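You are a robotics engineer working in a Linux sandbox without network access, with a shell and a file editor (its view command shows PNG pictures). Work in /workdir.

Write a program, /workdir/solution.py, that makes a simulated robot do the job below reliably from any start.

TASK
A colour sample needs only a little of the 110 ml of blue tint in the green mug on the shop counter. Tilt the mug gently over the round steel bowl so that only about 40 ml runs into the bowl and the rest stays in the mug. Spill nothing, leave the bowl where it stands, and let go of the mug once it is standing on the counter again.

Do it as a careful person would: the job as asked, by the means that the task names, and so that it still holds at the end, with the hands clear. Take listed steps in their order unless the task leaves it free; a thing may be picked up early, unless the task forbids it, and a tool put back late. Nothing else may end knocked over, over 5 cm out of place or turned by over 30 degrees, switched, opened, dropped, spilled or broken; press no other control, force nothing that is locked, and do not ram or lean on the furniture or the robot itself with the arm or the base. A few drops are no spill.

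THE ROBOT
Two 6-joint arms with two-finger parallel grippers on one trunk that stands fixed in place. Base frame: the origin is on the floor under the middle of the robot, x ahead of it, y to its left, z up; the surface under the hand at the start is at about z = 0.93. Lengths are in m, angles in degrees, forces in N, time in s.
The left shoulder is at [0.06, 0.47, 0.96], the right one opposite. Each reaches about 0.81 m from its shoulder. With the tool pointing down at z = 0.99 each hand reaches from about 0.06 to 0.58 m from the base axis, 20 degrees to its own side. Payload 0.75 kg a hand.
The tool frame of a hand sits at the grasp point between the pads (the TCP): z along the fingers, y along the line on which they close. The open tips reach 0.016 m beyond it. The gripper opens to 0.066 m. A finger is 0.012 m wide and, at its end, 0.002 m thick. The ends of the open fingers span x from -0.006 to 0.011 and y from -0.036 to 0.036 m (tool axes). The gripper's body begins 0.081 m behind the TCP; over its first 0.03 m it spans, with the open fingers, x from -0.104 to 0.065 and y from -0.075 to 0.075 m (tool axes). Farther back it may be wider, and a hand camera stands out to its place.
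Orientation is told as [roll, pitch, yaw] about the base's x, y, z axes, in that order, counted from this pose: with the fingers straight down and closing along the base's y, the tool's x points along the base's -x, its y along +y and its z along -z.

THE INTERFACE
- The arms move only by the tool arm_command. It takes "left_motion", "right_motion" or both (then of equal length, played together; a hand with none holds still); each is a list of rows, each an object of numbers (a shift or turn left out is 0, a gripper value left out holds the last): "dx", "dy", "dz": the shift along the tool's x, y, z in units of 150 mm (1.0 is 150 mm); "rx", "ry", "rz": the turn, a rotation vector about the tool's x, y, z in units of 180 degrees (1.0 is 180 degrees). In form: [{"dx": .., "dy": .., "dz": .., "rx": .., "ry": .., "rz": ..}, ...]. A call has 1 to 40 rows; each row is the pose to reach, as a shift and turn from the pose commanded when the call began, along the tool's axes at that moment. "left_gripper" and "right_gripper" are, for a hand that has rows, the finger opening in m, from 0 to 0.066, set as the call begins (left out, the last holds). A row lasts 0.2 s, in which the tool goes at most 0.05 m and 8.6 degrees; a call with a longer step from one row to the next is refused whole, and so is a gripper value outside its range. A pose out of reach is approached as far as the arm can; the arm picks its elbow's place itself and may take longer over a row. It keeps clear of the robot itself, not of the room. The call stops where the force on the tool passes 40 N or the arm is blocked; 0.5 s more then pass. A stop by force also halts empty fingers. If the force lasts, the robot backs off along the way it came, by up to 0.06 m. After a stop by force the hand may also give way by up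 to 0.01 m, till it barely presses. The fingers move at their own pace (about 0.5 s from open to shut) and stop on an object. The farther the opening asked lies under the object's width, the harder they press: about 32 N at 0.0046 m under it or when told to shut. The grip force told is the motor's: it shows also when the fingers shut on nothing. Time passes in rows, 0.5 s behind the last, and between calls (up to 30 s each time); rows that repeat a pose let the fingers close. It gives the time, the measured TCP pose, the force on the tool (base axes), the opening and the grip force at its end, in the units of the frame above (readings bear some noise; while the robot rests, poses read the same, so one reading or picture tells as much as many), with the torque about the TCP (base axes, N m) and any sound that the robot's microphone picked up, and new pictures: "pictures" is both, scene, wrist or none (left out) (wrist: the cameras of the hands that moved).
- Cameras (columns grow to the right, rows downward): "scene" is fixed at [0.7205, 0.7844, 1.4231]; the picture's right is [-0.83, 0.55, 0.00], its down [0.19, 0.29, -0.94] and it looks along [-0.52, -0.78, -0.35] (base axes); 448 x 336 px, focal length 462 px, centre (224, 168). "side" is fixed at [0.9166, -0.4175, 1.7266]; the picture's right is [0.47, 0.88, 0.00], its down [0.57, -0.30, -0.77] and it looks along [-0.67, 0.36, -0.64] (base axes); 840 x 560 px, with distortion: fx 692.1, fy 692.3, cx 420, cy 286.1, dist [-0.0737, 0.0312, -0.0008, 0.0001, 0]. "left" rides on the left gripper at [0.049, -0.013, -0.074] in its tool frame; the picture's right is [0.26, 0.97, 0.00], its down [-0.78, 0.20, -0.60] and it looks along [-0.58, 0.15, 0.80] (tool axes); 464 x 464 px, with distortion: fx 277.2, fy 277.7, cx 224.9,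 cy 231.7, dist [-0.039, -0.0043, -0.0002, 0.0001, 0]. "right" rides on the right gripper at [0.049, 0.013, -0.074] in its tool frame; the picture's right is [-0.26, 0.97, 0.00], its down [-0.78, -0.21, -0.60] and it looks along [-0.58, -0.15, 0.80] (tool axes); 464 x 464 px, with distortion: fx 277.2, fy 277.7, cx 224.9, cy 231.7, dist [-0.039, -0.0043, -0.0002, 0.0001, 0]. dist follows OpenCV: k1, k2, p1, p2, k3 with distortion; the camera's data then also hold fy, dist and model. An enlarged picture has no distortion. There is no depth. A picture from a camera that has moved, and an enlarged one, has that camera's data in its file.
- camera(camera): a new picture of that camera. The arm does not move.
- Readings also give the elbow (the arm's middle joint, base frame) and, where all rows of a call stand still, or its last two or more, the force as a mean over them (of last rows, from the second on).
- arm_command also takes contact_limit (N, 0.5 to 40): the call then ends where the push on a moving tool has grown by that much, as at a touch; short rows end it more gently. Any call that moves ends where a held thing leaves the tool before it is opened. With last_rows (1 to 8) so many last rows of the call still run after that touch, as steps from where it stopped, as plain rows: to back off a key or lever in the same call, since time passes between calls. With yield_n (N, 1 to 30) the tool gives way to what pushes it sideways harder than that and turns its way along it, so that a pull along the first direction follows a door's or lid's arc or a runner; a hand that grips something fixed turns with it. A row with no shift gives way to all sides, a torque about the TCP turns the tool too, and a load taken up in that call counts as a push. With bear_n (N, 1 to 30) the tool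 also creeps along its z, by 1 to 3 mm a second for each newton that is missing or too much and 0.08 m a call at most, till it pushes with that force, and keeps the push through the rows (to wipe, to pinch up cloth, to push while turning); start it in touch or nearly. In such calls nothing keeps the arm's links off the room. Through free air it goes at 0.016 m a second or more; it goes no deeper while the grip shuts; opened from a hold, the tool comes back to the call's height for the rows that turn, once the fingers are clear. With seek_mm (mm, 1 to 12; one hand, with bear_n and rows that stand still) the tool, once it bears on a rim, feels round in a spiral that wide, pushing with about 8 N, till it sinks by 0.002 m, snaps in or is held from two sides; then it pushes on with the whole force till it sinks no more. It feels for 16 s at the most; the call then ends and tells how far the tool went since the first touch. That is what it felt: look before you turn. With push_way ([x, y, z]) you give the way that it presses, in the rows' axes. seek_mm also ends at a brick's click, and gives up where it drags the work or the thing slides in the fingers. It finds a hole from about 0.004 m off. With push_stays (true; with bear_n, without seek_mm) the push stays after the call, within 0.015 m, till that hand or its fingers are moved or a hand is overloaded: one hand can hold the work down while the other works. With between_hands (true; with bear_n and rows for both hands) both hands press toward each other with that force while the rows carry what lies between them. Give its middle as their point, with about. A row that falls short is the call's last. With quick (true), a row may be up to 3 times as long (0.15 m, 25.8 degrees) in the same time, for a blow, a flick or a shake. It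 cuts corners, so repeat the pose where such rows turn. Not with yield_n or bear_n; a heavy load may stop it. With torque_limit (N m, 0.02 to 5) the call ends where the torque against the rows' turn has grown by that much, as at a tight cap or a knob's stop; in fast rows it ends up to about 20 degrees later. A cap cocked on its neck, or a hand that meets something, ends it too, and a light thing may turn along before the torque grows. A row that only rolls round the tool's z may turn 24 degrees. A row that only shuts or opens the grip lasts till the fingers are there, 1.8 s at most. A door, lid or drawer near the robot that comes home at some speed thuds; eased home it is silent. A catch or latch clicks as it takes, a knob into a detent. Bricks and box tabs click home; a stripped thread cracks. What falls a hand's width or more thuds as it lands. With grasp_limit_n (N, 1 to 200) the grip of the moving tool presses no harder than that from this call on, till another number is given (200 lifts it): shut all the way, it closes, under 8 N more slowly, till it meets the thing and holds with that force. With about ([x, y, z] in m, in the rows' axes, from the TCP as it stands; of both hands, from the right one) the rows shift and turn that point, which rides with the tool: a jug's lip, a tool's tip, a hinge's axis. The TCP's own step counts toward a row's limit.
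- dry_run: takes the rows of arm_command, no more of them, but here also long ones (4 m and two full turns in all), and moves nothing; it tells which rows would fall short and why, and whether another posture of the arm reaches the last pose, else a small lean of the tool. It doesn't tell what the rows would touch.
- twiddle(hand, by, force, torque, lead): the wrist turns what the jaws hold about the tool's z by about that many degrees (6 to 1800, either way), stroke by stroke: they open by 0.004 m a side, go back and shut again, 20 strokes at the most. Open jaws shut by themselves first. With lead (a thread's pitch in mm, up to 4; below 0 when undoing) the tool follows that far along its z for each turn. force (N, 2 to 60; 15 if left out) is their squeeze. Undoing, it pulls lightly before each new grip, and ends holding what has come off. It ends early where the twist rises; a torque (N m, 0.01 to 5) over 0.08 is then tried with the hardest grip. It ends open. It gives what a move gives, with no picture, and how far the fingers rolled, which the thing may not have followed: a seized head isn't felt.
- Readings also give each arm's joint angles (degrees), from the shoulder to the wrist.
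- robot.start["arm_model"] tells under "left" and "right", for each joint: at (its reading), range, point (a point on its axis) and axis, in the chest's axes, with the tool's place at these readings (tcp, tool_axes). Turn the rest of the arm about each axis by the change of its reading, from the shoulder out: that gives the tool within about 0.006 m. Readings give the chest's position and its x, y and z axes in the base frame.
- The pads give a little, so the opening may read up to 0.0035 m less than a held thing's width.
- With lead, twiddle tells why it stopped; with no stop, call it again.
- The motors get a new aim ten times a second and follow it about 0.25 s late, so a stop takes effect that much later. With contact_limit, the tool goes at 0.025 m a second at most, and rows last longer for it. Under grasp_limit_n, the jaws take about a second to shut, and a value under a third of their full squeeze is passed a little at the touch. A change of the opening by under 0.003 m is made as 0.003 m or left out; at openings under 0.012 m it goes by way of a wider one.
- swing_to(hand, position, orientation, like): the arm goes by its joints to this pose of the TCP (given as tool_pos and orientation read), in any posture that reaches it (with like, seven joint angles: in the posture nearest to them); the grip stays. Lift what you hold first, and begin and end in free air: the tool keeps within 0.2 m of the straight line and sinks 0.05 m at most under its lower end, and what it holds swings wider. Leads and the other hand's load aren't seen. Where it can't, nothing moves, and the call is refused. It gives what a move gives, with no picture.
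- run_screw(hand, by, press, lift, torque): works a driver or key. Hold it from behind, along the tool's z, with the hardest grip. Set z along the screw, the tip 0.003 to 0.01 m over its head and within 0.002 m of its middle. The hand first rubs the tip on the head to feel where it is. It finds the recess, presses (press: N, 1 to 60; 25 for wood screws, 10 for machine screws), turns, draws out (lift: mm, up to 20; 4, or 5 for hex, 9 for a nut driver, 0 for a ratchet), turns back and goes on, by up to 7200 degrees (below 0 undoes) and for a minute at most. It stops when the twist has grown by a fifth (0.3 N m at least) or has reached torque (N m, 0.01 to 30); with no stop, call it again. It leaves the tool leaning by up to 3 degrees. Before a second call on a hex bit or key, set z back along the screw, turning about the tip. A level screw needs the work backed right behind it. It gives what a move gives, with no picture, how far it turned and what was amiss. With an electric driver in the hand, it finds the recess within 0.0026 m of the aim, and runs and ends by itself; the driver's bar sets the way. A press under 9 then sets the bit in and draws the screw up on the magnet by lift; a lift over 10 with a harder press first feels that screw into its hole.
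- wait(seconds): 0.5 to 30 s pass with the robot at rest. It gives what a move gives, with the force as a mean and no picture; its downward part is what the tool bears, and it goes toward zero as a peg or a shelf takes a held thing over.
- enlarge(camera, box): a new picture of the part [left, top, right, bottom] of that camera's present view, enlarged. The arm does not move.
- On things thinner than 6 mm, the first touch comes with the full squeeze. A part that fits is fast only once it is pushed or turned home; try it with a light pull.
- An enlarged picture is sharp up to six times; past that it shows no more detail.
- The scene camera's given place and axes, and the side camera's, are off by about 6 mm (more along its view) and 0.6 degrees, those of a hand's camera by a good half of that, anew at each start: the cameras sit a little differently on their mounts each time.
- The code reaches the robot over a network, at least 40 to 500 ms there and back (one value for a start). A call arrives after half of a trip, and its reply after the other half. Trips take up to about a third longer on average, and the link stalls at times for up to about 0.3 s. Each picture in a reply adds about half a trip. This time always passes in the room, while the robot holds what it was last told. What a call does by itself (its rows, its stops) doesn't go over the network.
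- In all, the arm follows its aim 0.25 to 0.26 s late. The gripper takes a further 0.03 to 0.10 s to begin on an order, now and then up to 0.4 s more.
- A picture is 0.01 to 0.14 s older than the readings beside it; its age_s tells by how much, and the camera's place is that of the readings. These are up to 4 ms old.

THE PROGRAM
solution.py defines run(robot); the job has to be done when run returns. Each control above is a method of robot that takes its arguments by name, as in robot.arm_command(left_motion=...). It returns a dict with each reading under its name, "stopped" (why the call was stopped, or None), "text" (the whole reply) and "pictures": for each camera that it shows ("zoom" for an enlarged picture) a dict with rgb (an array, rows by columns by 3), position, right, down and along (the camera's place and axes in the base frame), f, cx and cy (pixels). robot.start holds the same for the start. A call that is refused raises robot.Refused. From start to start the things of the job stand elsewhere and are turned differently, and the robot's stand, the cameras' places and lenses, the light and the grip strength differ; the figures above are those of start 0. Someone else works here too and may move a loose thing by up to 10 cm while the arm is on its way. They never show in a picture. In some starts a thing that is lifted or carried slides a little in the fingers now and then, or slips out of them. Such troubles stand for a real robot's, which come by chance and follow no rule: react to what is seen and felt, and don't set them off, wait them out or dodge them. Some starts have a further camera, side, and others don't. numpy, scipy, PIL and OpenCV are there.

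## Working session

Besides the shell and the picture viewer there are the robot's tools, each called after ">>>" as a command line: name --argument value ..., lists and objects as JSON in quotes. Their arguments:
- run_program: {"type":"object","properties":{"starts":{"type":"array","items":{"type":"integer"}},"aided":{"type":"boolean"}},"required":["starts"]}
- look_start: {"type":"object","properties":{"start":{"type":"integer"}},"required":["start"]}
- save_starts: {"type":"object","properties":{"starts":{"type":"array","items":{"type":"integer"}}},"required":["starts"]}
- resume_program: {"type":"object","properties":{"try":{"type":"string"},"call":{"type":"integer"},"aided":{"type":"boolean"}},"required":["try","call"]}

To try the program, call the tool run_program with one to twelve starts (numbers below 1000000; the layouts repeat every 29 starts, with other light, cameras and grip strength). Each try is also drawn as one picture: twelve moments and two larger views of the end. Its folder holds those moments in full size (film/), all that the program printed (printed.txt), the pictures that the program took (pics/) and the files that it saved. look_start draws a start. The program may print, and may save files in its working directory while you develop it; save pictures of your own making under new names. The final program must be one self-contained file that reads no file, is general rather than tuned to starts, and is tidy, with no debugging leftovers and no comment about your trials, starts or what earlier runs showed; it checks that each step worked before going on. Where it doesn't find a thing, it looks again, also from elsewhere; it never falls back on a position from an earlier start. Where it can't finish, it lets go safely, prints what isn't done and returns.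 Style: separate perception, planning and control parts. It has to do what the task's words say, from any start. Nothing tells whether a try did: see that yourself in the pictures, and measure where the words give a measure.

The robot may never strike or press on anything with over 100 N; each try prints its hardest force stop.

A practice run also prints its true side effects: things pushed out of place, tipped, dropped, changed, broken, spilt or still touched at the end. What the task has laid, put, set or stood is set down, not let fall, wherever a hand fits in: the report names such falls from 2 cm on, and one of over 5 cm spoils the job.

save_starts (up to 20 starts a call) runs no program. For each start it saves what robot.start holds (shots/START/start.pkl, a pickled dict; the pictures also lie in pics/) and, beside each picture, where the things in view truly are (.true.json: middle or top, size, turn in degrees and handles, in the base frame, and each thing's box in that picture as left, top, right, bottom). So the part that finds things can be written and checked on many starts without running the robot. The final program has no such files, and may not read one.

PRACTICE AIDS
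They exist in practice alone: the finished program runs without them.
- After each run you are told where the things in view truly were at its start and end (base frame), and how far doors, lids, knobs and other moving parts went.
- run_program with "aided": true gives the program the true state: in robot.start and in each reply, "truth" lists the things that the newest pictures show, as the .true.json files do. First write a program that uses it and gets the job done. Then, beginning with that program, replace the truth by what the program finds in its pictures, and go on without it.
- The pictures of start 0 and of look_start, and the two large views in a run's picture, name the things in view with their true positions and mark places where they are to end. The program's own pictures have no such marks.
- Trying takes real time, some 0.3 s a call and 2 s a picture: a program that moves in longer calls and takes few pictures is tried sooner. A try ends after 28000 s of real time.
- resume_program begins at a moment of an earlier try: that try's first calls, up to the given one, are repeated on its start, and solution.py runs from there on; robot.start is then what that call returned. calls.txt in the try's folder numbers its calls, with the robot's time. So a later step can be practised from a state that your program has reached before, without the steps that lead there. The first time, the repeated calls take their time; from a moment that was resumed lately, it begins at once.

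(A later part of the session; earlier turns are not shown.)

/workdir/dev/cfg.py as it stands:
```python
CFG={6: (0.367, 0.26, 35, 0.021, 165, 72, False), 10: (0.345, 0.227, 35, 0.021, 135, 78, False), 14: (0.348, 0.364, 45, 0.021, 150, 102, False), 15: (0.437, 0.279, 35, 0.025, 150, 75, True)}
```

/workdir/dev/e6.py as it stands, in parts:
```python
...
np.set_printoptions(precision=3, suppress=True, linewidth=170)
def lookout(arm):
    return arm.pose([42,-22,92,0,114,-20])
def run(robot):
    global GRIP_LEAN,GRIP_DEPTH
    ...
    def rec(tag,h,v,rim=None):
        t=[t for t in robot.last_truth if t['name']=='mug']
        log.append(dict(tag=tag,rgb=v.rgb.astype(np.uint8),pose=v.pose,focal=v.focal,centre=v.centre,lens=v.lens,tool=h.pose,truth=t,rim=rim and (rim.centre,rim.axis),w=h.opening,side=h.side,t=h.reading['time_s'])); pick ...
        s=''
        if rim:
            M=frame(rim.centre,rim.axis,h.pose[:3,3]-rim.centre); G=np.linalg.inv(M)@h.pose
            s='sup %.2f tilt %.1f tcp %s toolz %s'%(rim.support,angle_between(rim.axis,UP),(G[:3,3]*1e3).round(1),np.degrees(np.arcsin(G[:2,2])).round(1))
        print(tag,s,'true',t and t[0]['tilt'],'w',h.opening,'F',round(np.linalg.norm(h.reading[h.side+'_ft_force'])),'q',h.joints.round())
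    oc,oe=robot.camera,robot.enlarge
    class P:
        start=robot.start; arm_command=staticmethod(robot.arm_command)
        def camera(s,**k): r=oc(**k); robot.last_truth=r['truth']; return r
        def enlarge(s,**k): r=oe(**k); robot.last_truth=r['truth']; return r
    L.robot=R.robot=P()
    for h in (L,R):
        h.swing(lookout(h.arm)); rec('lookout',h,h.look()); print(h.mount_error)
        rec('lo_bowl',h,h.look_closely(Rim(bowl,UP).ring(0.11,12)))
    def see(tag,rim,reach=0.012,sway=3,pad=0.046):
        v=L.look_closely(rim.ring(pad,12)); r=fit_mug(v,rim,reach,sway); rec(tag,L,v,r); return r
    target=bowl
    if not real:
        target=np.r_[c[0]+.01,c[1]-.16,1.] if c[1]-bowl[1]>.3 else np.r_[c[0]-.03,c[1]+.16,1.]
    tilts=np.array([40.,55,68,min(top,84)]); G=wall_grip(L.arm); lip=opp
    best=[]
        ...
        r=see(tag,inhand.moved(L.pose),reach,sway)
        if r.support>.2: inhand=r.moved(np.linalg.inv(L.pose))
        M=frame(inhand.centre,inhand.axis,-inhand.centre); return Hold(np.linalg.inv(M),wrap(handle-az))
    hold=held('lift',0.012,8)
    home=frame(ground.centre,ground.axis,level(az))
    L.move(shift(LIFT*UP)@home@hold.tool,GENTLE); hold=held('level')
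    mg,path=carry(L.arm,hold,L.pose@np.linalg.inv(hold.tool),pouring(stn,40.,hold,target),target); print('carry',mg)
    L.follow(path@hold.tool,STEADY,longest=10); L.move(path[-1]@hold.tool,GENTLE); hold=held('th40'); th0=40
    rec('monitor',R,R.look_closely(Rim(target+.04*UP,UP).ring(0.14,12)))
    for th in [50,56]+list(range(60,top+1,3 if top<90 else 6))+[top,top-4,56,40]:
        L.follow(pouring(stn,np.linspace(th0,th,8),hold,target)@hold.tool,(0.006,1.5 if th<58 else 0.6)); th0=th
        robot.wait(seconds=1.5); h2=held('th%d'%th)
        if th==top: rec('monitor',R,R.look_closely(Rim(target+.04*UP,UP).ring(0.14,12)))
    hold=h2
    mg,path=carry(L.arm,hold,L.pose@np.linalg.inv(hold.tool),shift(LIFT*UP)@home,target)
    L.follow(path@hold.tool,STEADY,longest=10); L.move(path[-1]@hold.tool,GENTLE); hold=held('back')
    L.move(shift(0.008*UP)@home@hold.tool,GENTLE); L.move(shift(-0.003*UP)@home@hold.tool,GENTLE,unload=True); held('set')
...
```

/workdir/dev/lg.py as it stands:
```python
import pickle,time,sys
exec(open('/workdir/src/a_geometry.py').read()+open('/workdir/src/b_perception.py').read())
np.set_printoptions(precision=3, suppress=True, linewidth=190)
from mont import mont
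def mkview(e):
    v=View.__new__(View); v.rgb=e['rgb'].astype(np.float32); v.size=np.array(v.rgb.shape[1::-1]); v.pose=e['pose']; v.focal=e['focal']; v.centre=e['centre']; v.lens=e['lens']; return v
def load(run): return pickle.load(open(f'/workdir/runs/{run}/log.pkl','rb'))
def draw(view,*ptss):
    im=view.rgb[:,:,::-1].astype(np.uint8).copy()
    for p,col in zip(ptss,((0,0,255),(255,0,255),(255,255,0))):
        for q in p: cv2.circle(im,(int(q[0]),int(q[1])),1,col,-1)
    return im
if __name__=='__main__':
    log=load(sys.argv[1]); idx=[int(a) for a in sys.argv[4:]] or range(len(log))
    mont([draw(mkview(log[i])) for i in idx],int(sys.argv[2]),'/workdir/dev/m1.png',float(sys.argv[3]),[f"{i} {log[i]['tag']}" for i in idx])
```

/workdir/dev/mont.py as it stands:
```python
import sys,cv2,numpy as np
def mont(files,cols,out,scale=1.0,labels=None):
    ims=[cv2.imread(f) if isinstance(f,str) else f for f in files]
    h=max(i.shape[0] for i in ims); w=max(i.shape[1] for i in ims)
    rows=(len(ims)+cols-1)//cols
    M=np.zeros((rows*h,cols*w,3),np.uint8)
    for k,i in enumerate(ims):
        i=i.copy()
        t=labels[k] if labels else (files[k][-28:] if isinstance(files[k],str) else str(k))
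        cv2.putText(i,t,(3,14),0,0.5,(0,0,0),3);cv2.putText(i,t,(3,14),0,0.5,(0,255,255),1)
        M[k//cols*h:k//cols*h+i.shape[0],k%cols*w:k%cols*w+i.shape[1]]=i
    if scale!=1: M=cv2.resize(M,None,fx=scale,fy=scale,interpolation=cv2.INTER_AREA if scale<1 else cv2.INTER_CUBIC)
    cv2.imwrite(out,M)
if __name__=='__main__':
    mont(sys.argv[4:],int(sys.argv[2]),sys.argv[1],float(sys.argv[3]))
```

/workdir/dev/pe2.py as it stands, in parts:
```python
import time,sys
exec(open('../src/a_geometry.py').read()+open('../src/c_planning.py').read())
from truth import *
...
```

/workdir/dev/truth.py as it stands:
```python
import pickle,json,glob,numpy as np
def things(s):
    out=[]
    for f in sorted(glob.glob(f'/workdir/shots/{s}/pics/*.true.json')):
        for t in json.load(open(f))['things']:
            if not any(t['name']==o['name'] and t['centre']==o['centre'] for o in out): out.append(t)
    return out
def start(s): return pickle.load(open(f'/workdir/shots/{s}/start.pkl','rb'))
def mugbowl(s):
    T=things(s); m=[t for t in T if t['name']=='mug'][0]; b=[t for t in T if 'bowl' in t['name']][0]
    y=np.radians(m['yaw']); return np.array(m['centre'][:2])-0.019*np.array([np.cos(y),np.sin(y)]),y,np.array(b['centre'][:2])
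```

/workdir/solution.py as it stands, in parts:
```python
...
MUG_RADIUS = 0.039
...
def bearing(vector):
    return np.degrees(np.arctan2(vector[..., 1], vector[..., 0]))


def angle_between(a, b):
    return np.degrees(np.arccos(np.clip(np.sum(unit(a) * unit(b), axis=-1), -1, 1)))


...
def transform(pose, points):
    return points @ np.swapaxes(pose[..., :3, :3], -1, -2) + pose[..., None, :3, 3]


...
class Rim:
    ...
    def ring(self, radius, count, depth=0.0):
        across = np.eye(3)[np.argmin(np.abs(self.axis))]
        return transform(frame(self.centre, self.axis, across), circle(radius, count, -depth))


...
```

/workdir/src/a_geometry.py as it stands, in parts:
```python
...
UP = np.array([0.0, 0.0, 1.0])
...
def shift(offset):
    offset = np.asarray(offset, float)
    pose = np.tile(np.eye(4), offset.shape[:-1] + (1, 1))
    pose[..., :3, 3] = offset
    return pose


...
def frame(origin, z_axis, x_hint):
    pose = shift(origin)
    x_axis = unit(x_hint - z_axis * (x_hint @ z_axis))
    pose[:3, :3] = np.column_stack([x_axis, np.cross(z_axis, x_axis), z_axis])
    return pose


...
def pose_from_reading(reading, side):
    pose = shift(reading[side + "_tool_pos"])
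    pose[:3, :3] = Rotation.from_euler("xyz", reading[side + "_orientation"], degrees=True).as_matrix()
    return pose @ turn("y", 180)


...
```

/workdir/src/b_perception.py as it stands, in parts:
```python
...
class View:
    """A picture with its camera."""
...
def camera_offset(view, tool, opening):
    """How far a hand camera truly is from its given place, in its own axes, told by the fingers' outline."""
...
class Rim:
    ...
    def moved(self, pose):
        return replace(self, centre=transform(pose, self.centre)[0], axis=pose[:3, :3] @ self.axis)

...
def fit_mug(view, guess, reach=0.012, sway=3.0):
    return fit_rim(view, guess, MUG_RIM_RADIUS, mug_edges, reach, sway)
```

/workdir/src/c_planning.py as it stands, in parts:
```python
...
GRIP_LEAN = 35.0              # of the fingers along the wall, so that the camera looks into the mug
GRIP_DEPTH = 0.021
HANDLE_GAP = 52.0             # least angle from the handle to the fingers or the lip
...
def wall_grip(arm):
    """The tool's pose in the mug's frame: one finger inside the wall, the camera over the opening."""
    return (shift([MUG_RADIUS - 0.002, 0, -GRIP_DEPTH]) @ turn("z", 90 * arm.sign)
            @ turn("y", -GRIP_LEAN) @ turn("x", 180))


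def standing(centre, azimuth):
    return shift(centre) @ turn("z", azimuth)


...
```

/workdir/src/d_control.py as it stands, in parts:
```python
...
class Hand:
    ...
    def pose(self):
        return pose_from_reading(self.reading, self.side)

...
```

View /workdir/dev/m1.png

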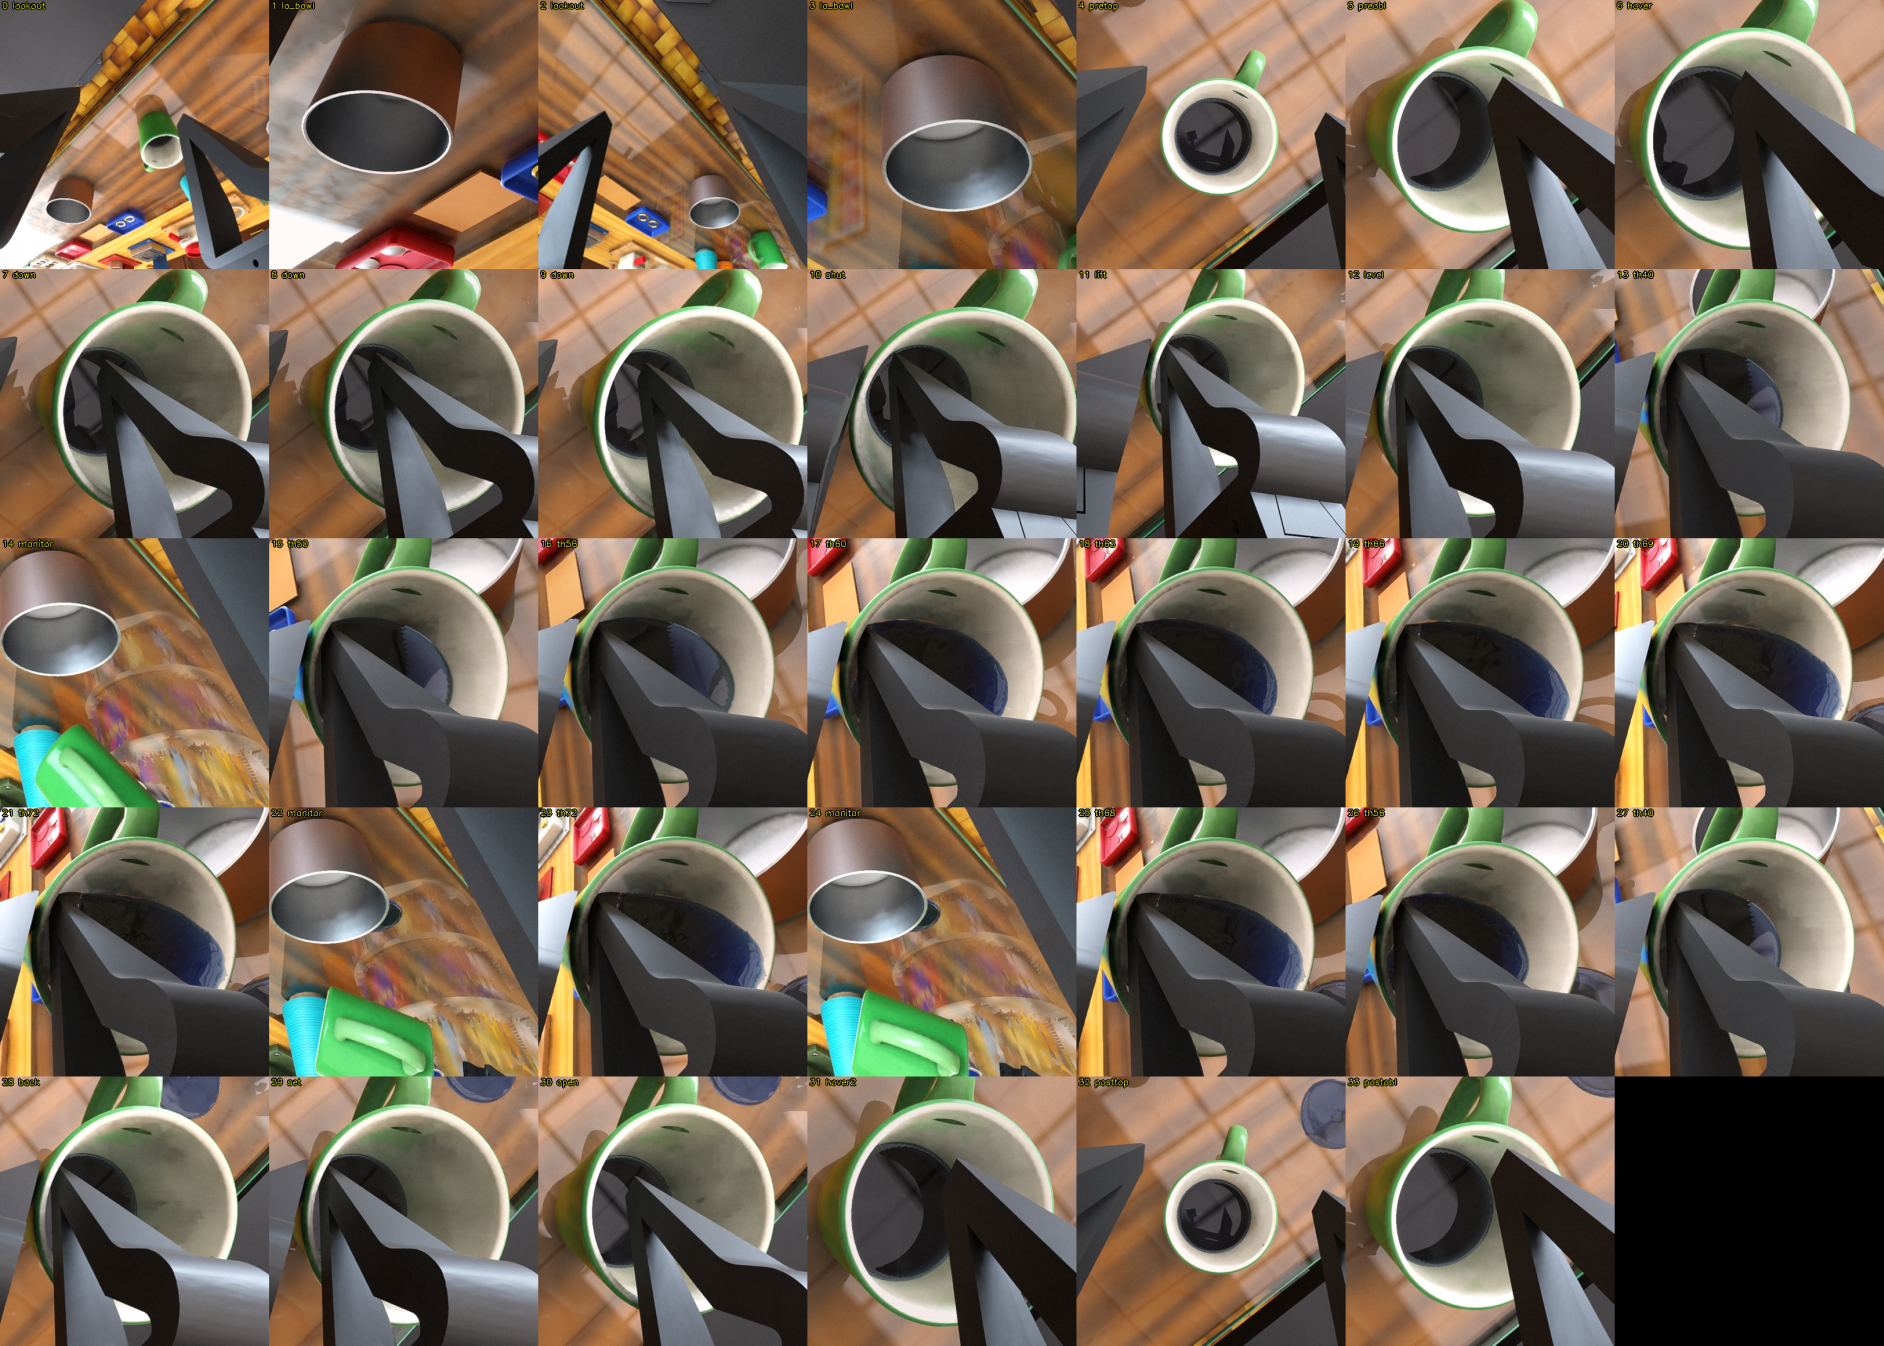

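```bash
cd /workdir/dev && cat > t5.py <<'E'
from lg import *
from truth import *
for st in (0,4,22):
    log=pickle.load(open(f'../runs/007_start{st}/log.pkl','rb')); m,y,b=mugbowl(st); rim=Rim(np.r_[m,1.025],UP); inh=None
    for tag,r in log[:9]:
        if 'zoom' in tag: continue
        v=View(list(r['pictures'].values())[0]); T=pose_from_reading(r,'left')
        if tag=='look': o=camera_offset(v,T,r['left_width'])
        v.pose=v.pose@shift(o)
        if inh: rim=inh.moved(T)
        rim=fit_mug(v,rim,.03 if tag=='look' else .012,.3 if 'look' in tag else 5)
        if tag=='shut' or inh: inh=rim.moved(np.linalg.inv(T))
        M=frame(rim.centre,rim.axis,T[:3,3]-rim.centre); G=np.linalg.inv(M)@T
        if tag not in('look','hover'): print(st,tag,'sup %.2f tcp %s toolz %s tooly %s'%(rim.support,(G[:3,3]*1e3).round(1),np.degrees(np.arcsin(G[:2,2])).round(1),G[:3,1].round(2)),r['left_width'],r['left_finger_force'])
for e in load('008_start6')[7:14]:
    rim=Rim(*e['rim']); T=e['tool'];M=frame(rim.centre,rim.axis,T[:3,3]-rim.centre); G=np.linalg.inv(M)@T
    print(e['tag'],'tcp %s toolz %s tooly %s'%((G[:3,3]*1e3).round(1),np.degrees(np.arcsin(G[:2,2])).round(1),G[:3,1].round(2)),e['w'],e['truth'][0]['centre'],e['truth'][0]['yaw'],T[:3,3])
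E
python3 t5.py; sed -n 22,34p ../runs/008_start6/calls.txt | cut -c1-200
```

```text
0 down sup 0.67 tcp [ 39.3   0.  -12.3] toolz [  1.  -38.2] tooly [-1.   -0.03  0.  ] 0.0399 0.0
0 shut sup 0.66 tcp [ 32.9   0.  -12.5] toolz [  5.7 -36.9] tooly [-0.99 -0.08 -0.07] 0.0095 31.8
0 lift sup 0.64 tcp [35.3  0.  -8.9] toolz [ -2.  -25.6] tooly [-1.    0.08  0.  ] 0.0057 31.5
0 th20 sup 0.56 tcp [36.   0.  -7.3] toolz [ -1.1 -20.6] tooly [-0.99  0.1  -0.02] 0.0049 31.9
0 th40 sup 0.54 tcp [35.7  0.  -8.1] toolz [ -1.2 -20.6] tooly [-0.99  0.1  -0.02] 0.0049 32.2
0 th50 sup 0.52 tcp [35.6  0.  -8.2] toolz [ -1.3 -20.6] tooly [-1.    0.1  -0.01] 0.0049 31.8
4 down sup 0.59 tcp [ 36.4   0.  -18.2] toolz [ -0.6 -35.2] tooly [-1.   -0.03  0.03] 0.04 0.0
4 shut sup 0.56 tcp [ 32.1   0.  -18.4] toolz [  7.3 -32.6] tooly [-0.98 -0.18 -0.03] 0.0112 23.1
4 lift sup 0.54 tcp [ 33.8  -0.  -17.3] toolz [  0.2 -29.3] tooly [-1.   -0.08  0.04] 0.009 22.5
4 th20 sup 0.51 tcp [ 34.2   0.  -17.7] toolz [  0.3 -29.2] tooly [-0.99 -0.09  0.05] 0.009 22.4
4 th40 sup 0.48 tcp [ 34.4  -0.  -17.5] toolz [  0.9 -29.4] tooly [-1.   -0.08  0.03] 0.009 22.7
4 th50 sup 0.50 tcp [ 34.1  -0.  -17.8] toolz [  0.8 -28.9] tooly [-1.   -0.08  0.03] 0.009 23.3
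22 down sup 0.69 tcp [ 37.2  -0.  -13.2] toolz [ -2.3 -37.1] tooly [-1.    0.01  0.05] 0.0399 0.1
22 shut sup 0.65 tcp [ 33.4   0.  -13. ] toolz [  4.1 -34.9] tooly [-0.99 -0.12 -0.01] 0.0097 32.9
22 lift sup 0.64 tcp [ 33.7  -0.  -12.9] toolz [  0.4 -33.6] tooly [-1.   -0.05  0.03] 0.0088 32.7
22 th20 sup 0.57 tcp [ 34.    0.  -12.8] toolz [  0.5 -33.8] tooly [-1.   -0.06  0.03] 0.0088 32.9
22 th40 sup 0.54 tcp [ 34.  -0. -13.] toolz [  0.8 -33.7] tooly [-1.   -0.06  0.03] 0.0088 33.4
22 th50 sup 0.52 tcp [ 34.2   0.  -13.6] toolz [  0.9 -33.8] tooly [-1.   -0.07  0.03] 0.0088 33.0
down tcp [ 34.9  -0.  -15.9] toolz [  0.4 -35.8] tooly [-1.   -0.03  0.01] 0.04 [0.367, 0.26, 0.977] -62.0 [0.389 0.3   1.011]
down tcp [ 35.3  -0.  -17.1] toolz [  2.7 -35.7] tooly [-1.   -0.09  0.  ] 0.0403 [0.367, 0.26, 0.978] -62.0 [0.39  0.299 1.01 ]
down tcp [ 35.5  -0.  -18.9] toolz [  3.  -32.6] tooly [-1.   -0.07 -0.02] 0.0405 [0.367, 0.263, 0.98] -62.0 [0.39  0.303 1.009]
shut tcp [ 30.5  -0.  -21.9] toolz [  9.6 -27.3] tooly [-0.98 -0.17 -0.1 ] 0.0124 [0.368, 0.268, 0.984] -62.0 [0.39  0.305 1.006]
lift tcp [34.4  0.  -5. ] toolz [ -4.6 -33.7] tooly [-0.99  0.1   0.03] 0.0069 [0.377, 0.265, 0.994] -44.0 [0.39  0.304 1.04 ]
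level tcp [34.1  0.  -5.4] toolz [ -4.4 -33.6] tooly [-1.    0.09  0.03] 0.0069 [0.37, 0.267, 1.015] -50.0 [0.386 0.306 1.059]
th40 tcp [34.5 -0.  -4.1] toolz [ -4.3 -33.4] tooly [-1.    0.08  0.03] 0.0069 [0.404, 0.06, 1.085] -117.0 [0.418 0.085 1.144]
22 38.8 s arm_command
23 39.2 s enlarge
24 42.2 s arm_command
25 42.6 s enlarge
26 45.8 s arm_command
27 48.9 s arm_command
28 52.0 s arm_command
29 53.7 s arm_command
30 54.0 s enlarge
31 54.5 s enlarge
32 57.5 s arm_command
33 59.9 s wait
34 60.2 s enlarge
```

```bash
cd /workdir && python3 - <<'E'
s=open('src/c_planning.py').read()
s=s.replace("shift([MUG_RADIUS - 0.002, 0, -GRIP_DEPTH])","shift([0.034, 0.003 * arm.sign, -GRIP_DEPTH])").replace("GRIP_DEPTH = 0.021","GRIP_DEPTH = 0.017")
s=s.replace('''def standing(centre''','''def lookout(arm, target):
    """A high pose with the arm drawn in, from which the fingers do not hide the target."""
    joints = np.array([arm.sign * bearing(target - arm.shoulder), -38.0, 88.0, 0.0, 80.0, -14.0])
    for _ in range(3):
        sight = target - transform(arm.pose(joints), np.array([0.049, 0.0, -0.074]))[0]
        joints[4] = np.clip(angle_between(sight, UP) + 16.0 - joints[1] - joints[2], 20, 120)
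    return arm.pose(joints)


def standing(centre''')
open('src/c_planning.py','w').write(s)
s=open('dev/e6.py').read()
s=s.replace("def lookout(arm):\n    return arm.pose([42,-22,92,0,114,-20])\n","").replace("lookout(h.arm)","lookout(h.arm,bowl+[0,.03,.04])")
s=s.replace("Rim(target+.04*UP,UP).ring(0.14,12)","np.vstack([Rim(target,UP).ring(0.1,12),Rim(target+.13*UP,UP).ring(0.08,12)])")
s=s.replace("q',h.joints.round())","q',h.joints.round())\n        if tag=='postobl': print('.\\n'*25)")
open('dev/e6.py','w').write(s)
E
cd dev && python3 - <<'E'
from truth import *
cfg={6:(35,.017,165,78,False),10:(35,.017,135,81,False),14:(45,.013,150,102,False),15:(35,.017,150,75,True),5:(30,.019,150,75,False)}
out={}
for s,v in cfg.items():
    m=[t for t in things(s) if t['name']=='mug'][0]; out[s]=(m['centre'][0],m['centre'][1])+v
open('cfg.py','w').write('CFG=%r\n'%out)
E
cd .. && cat src/a_*.py src/b_*.py src/c_*.py src/d_*.py dev/cfg.py dev/e6.py > solution.py
```

```text
(no output)
```

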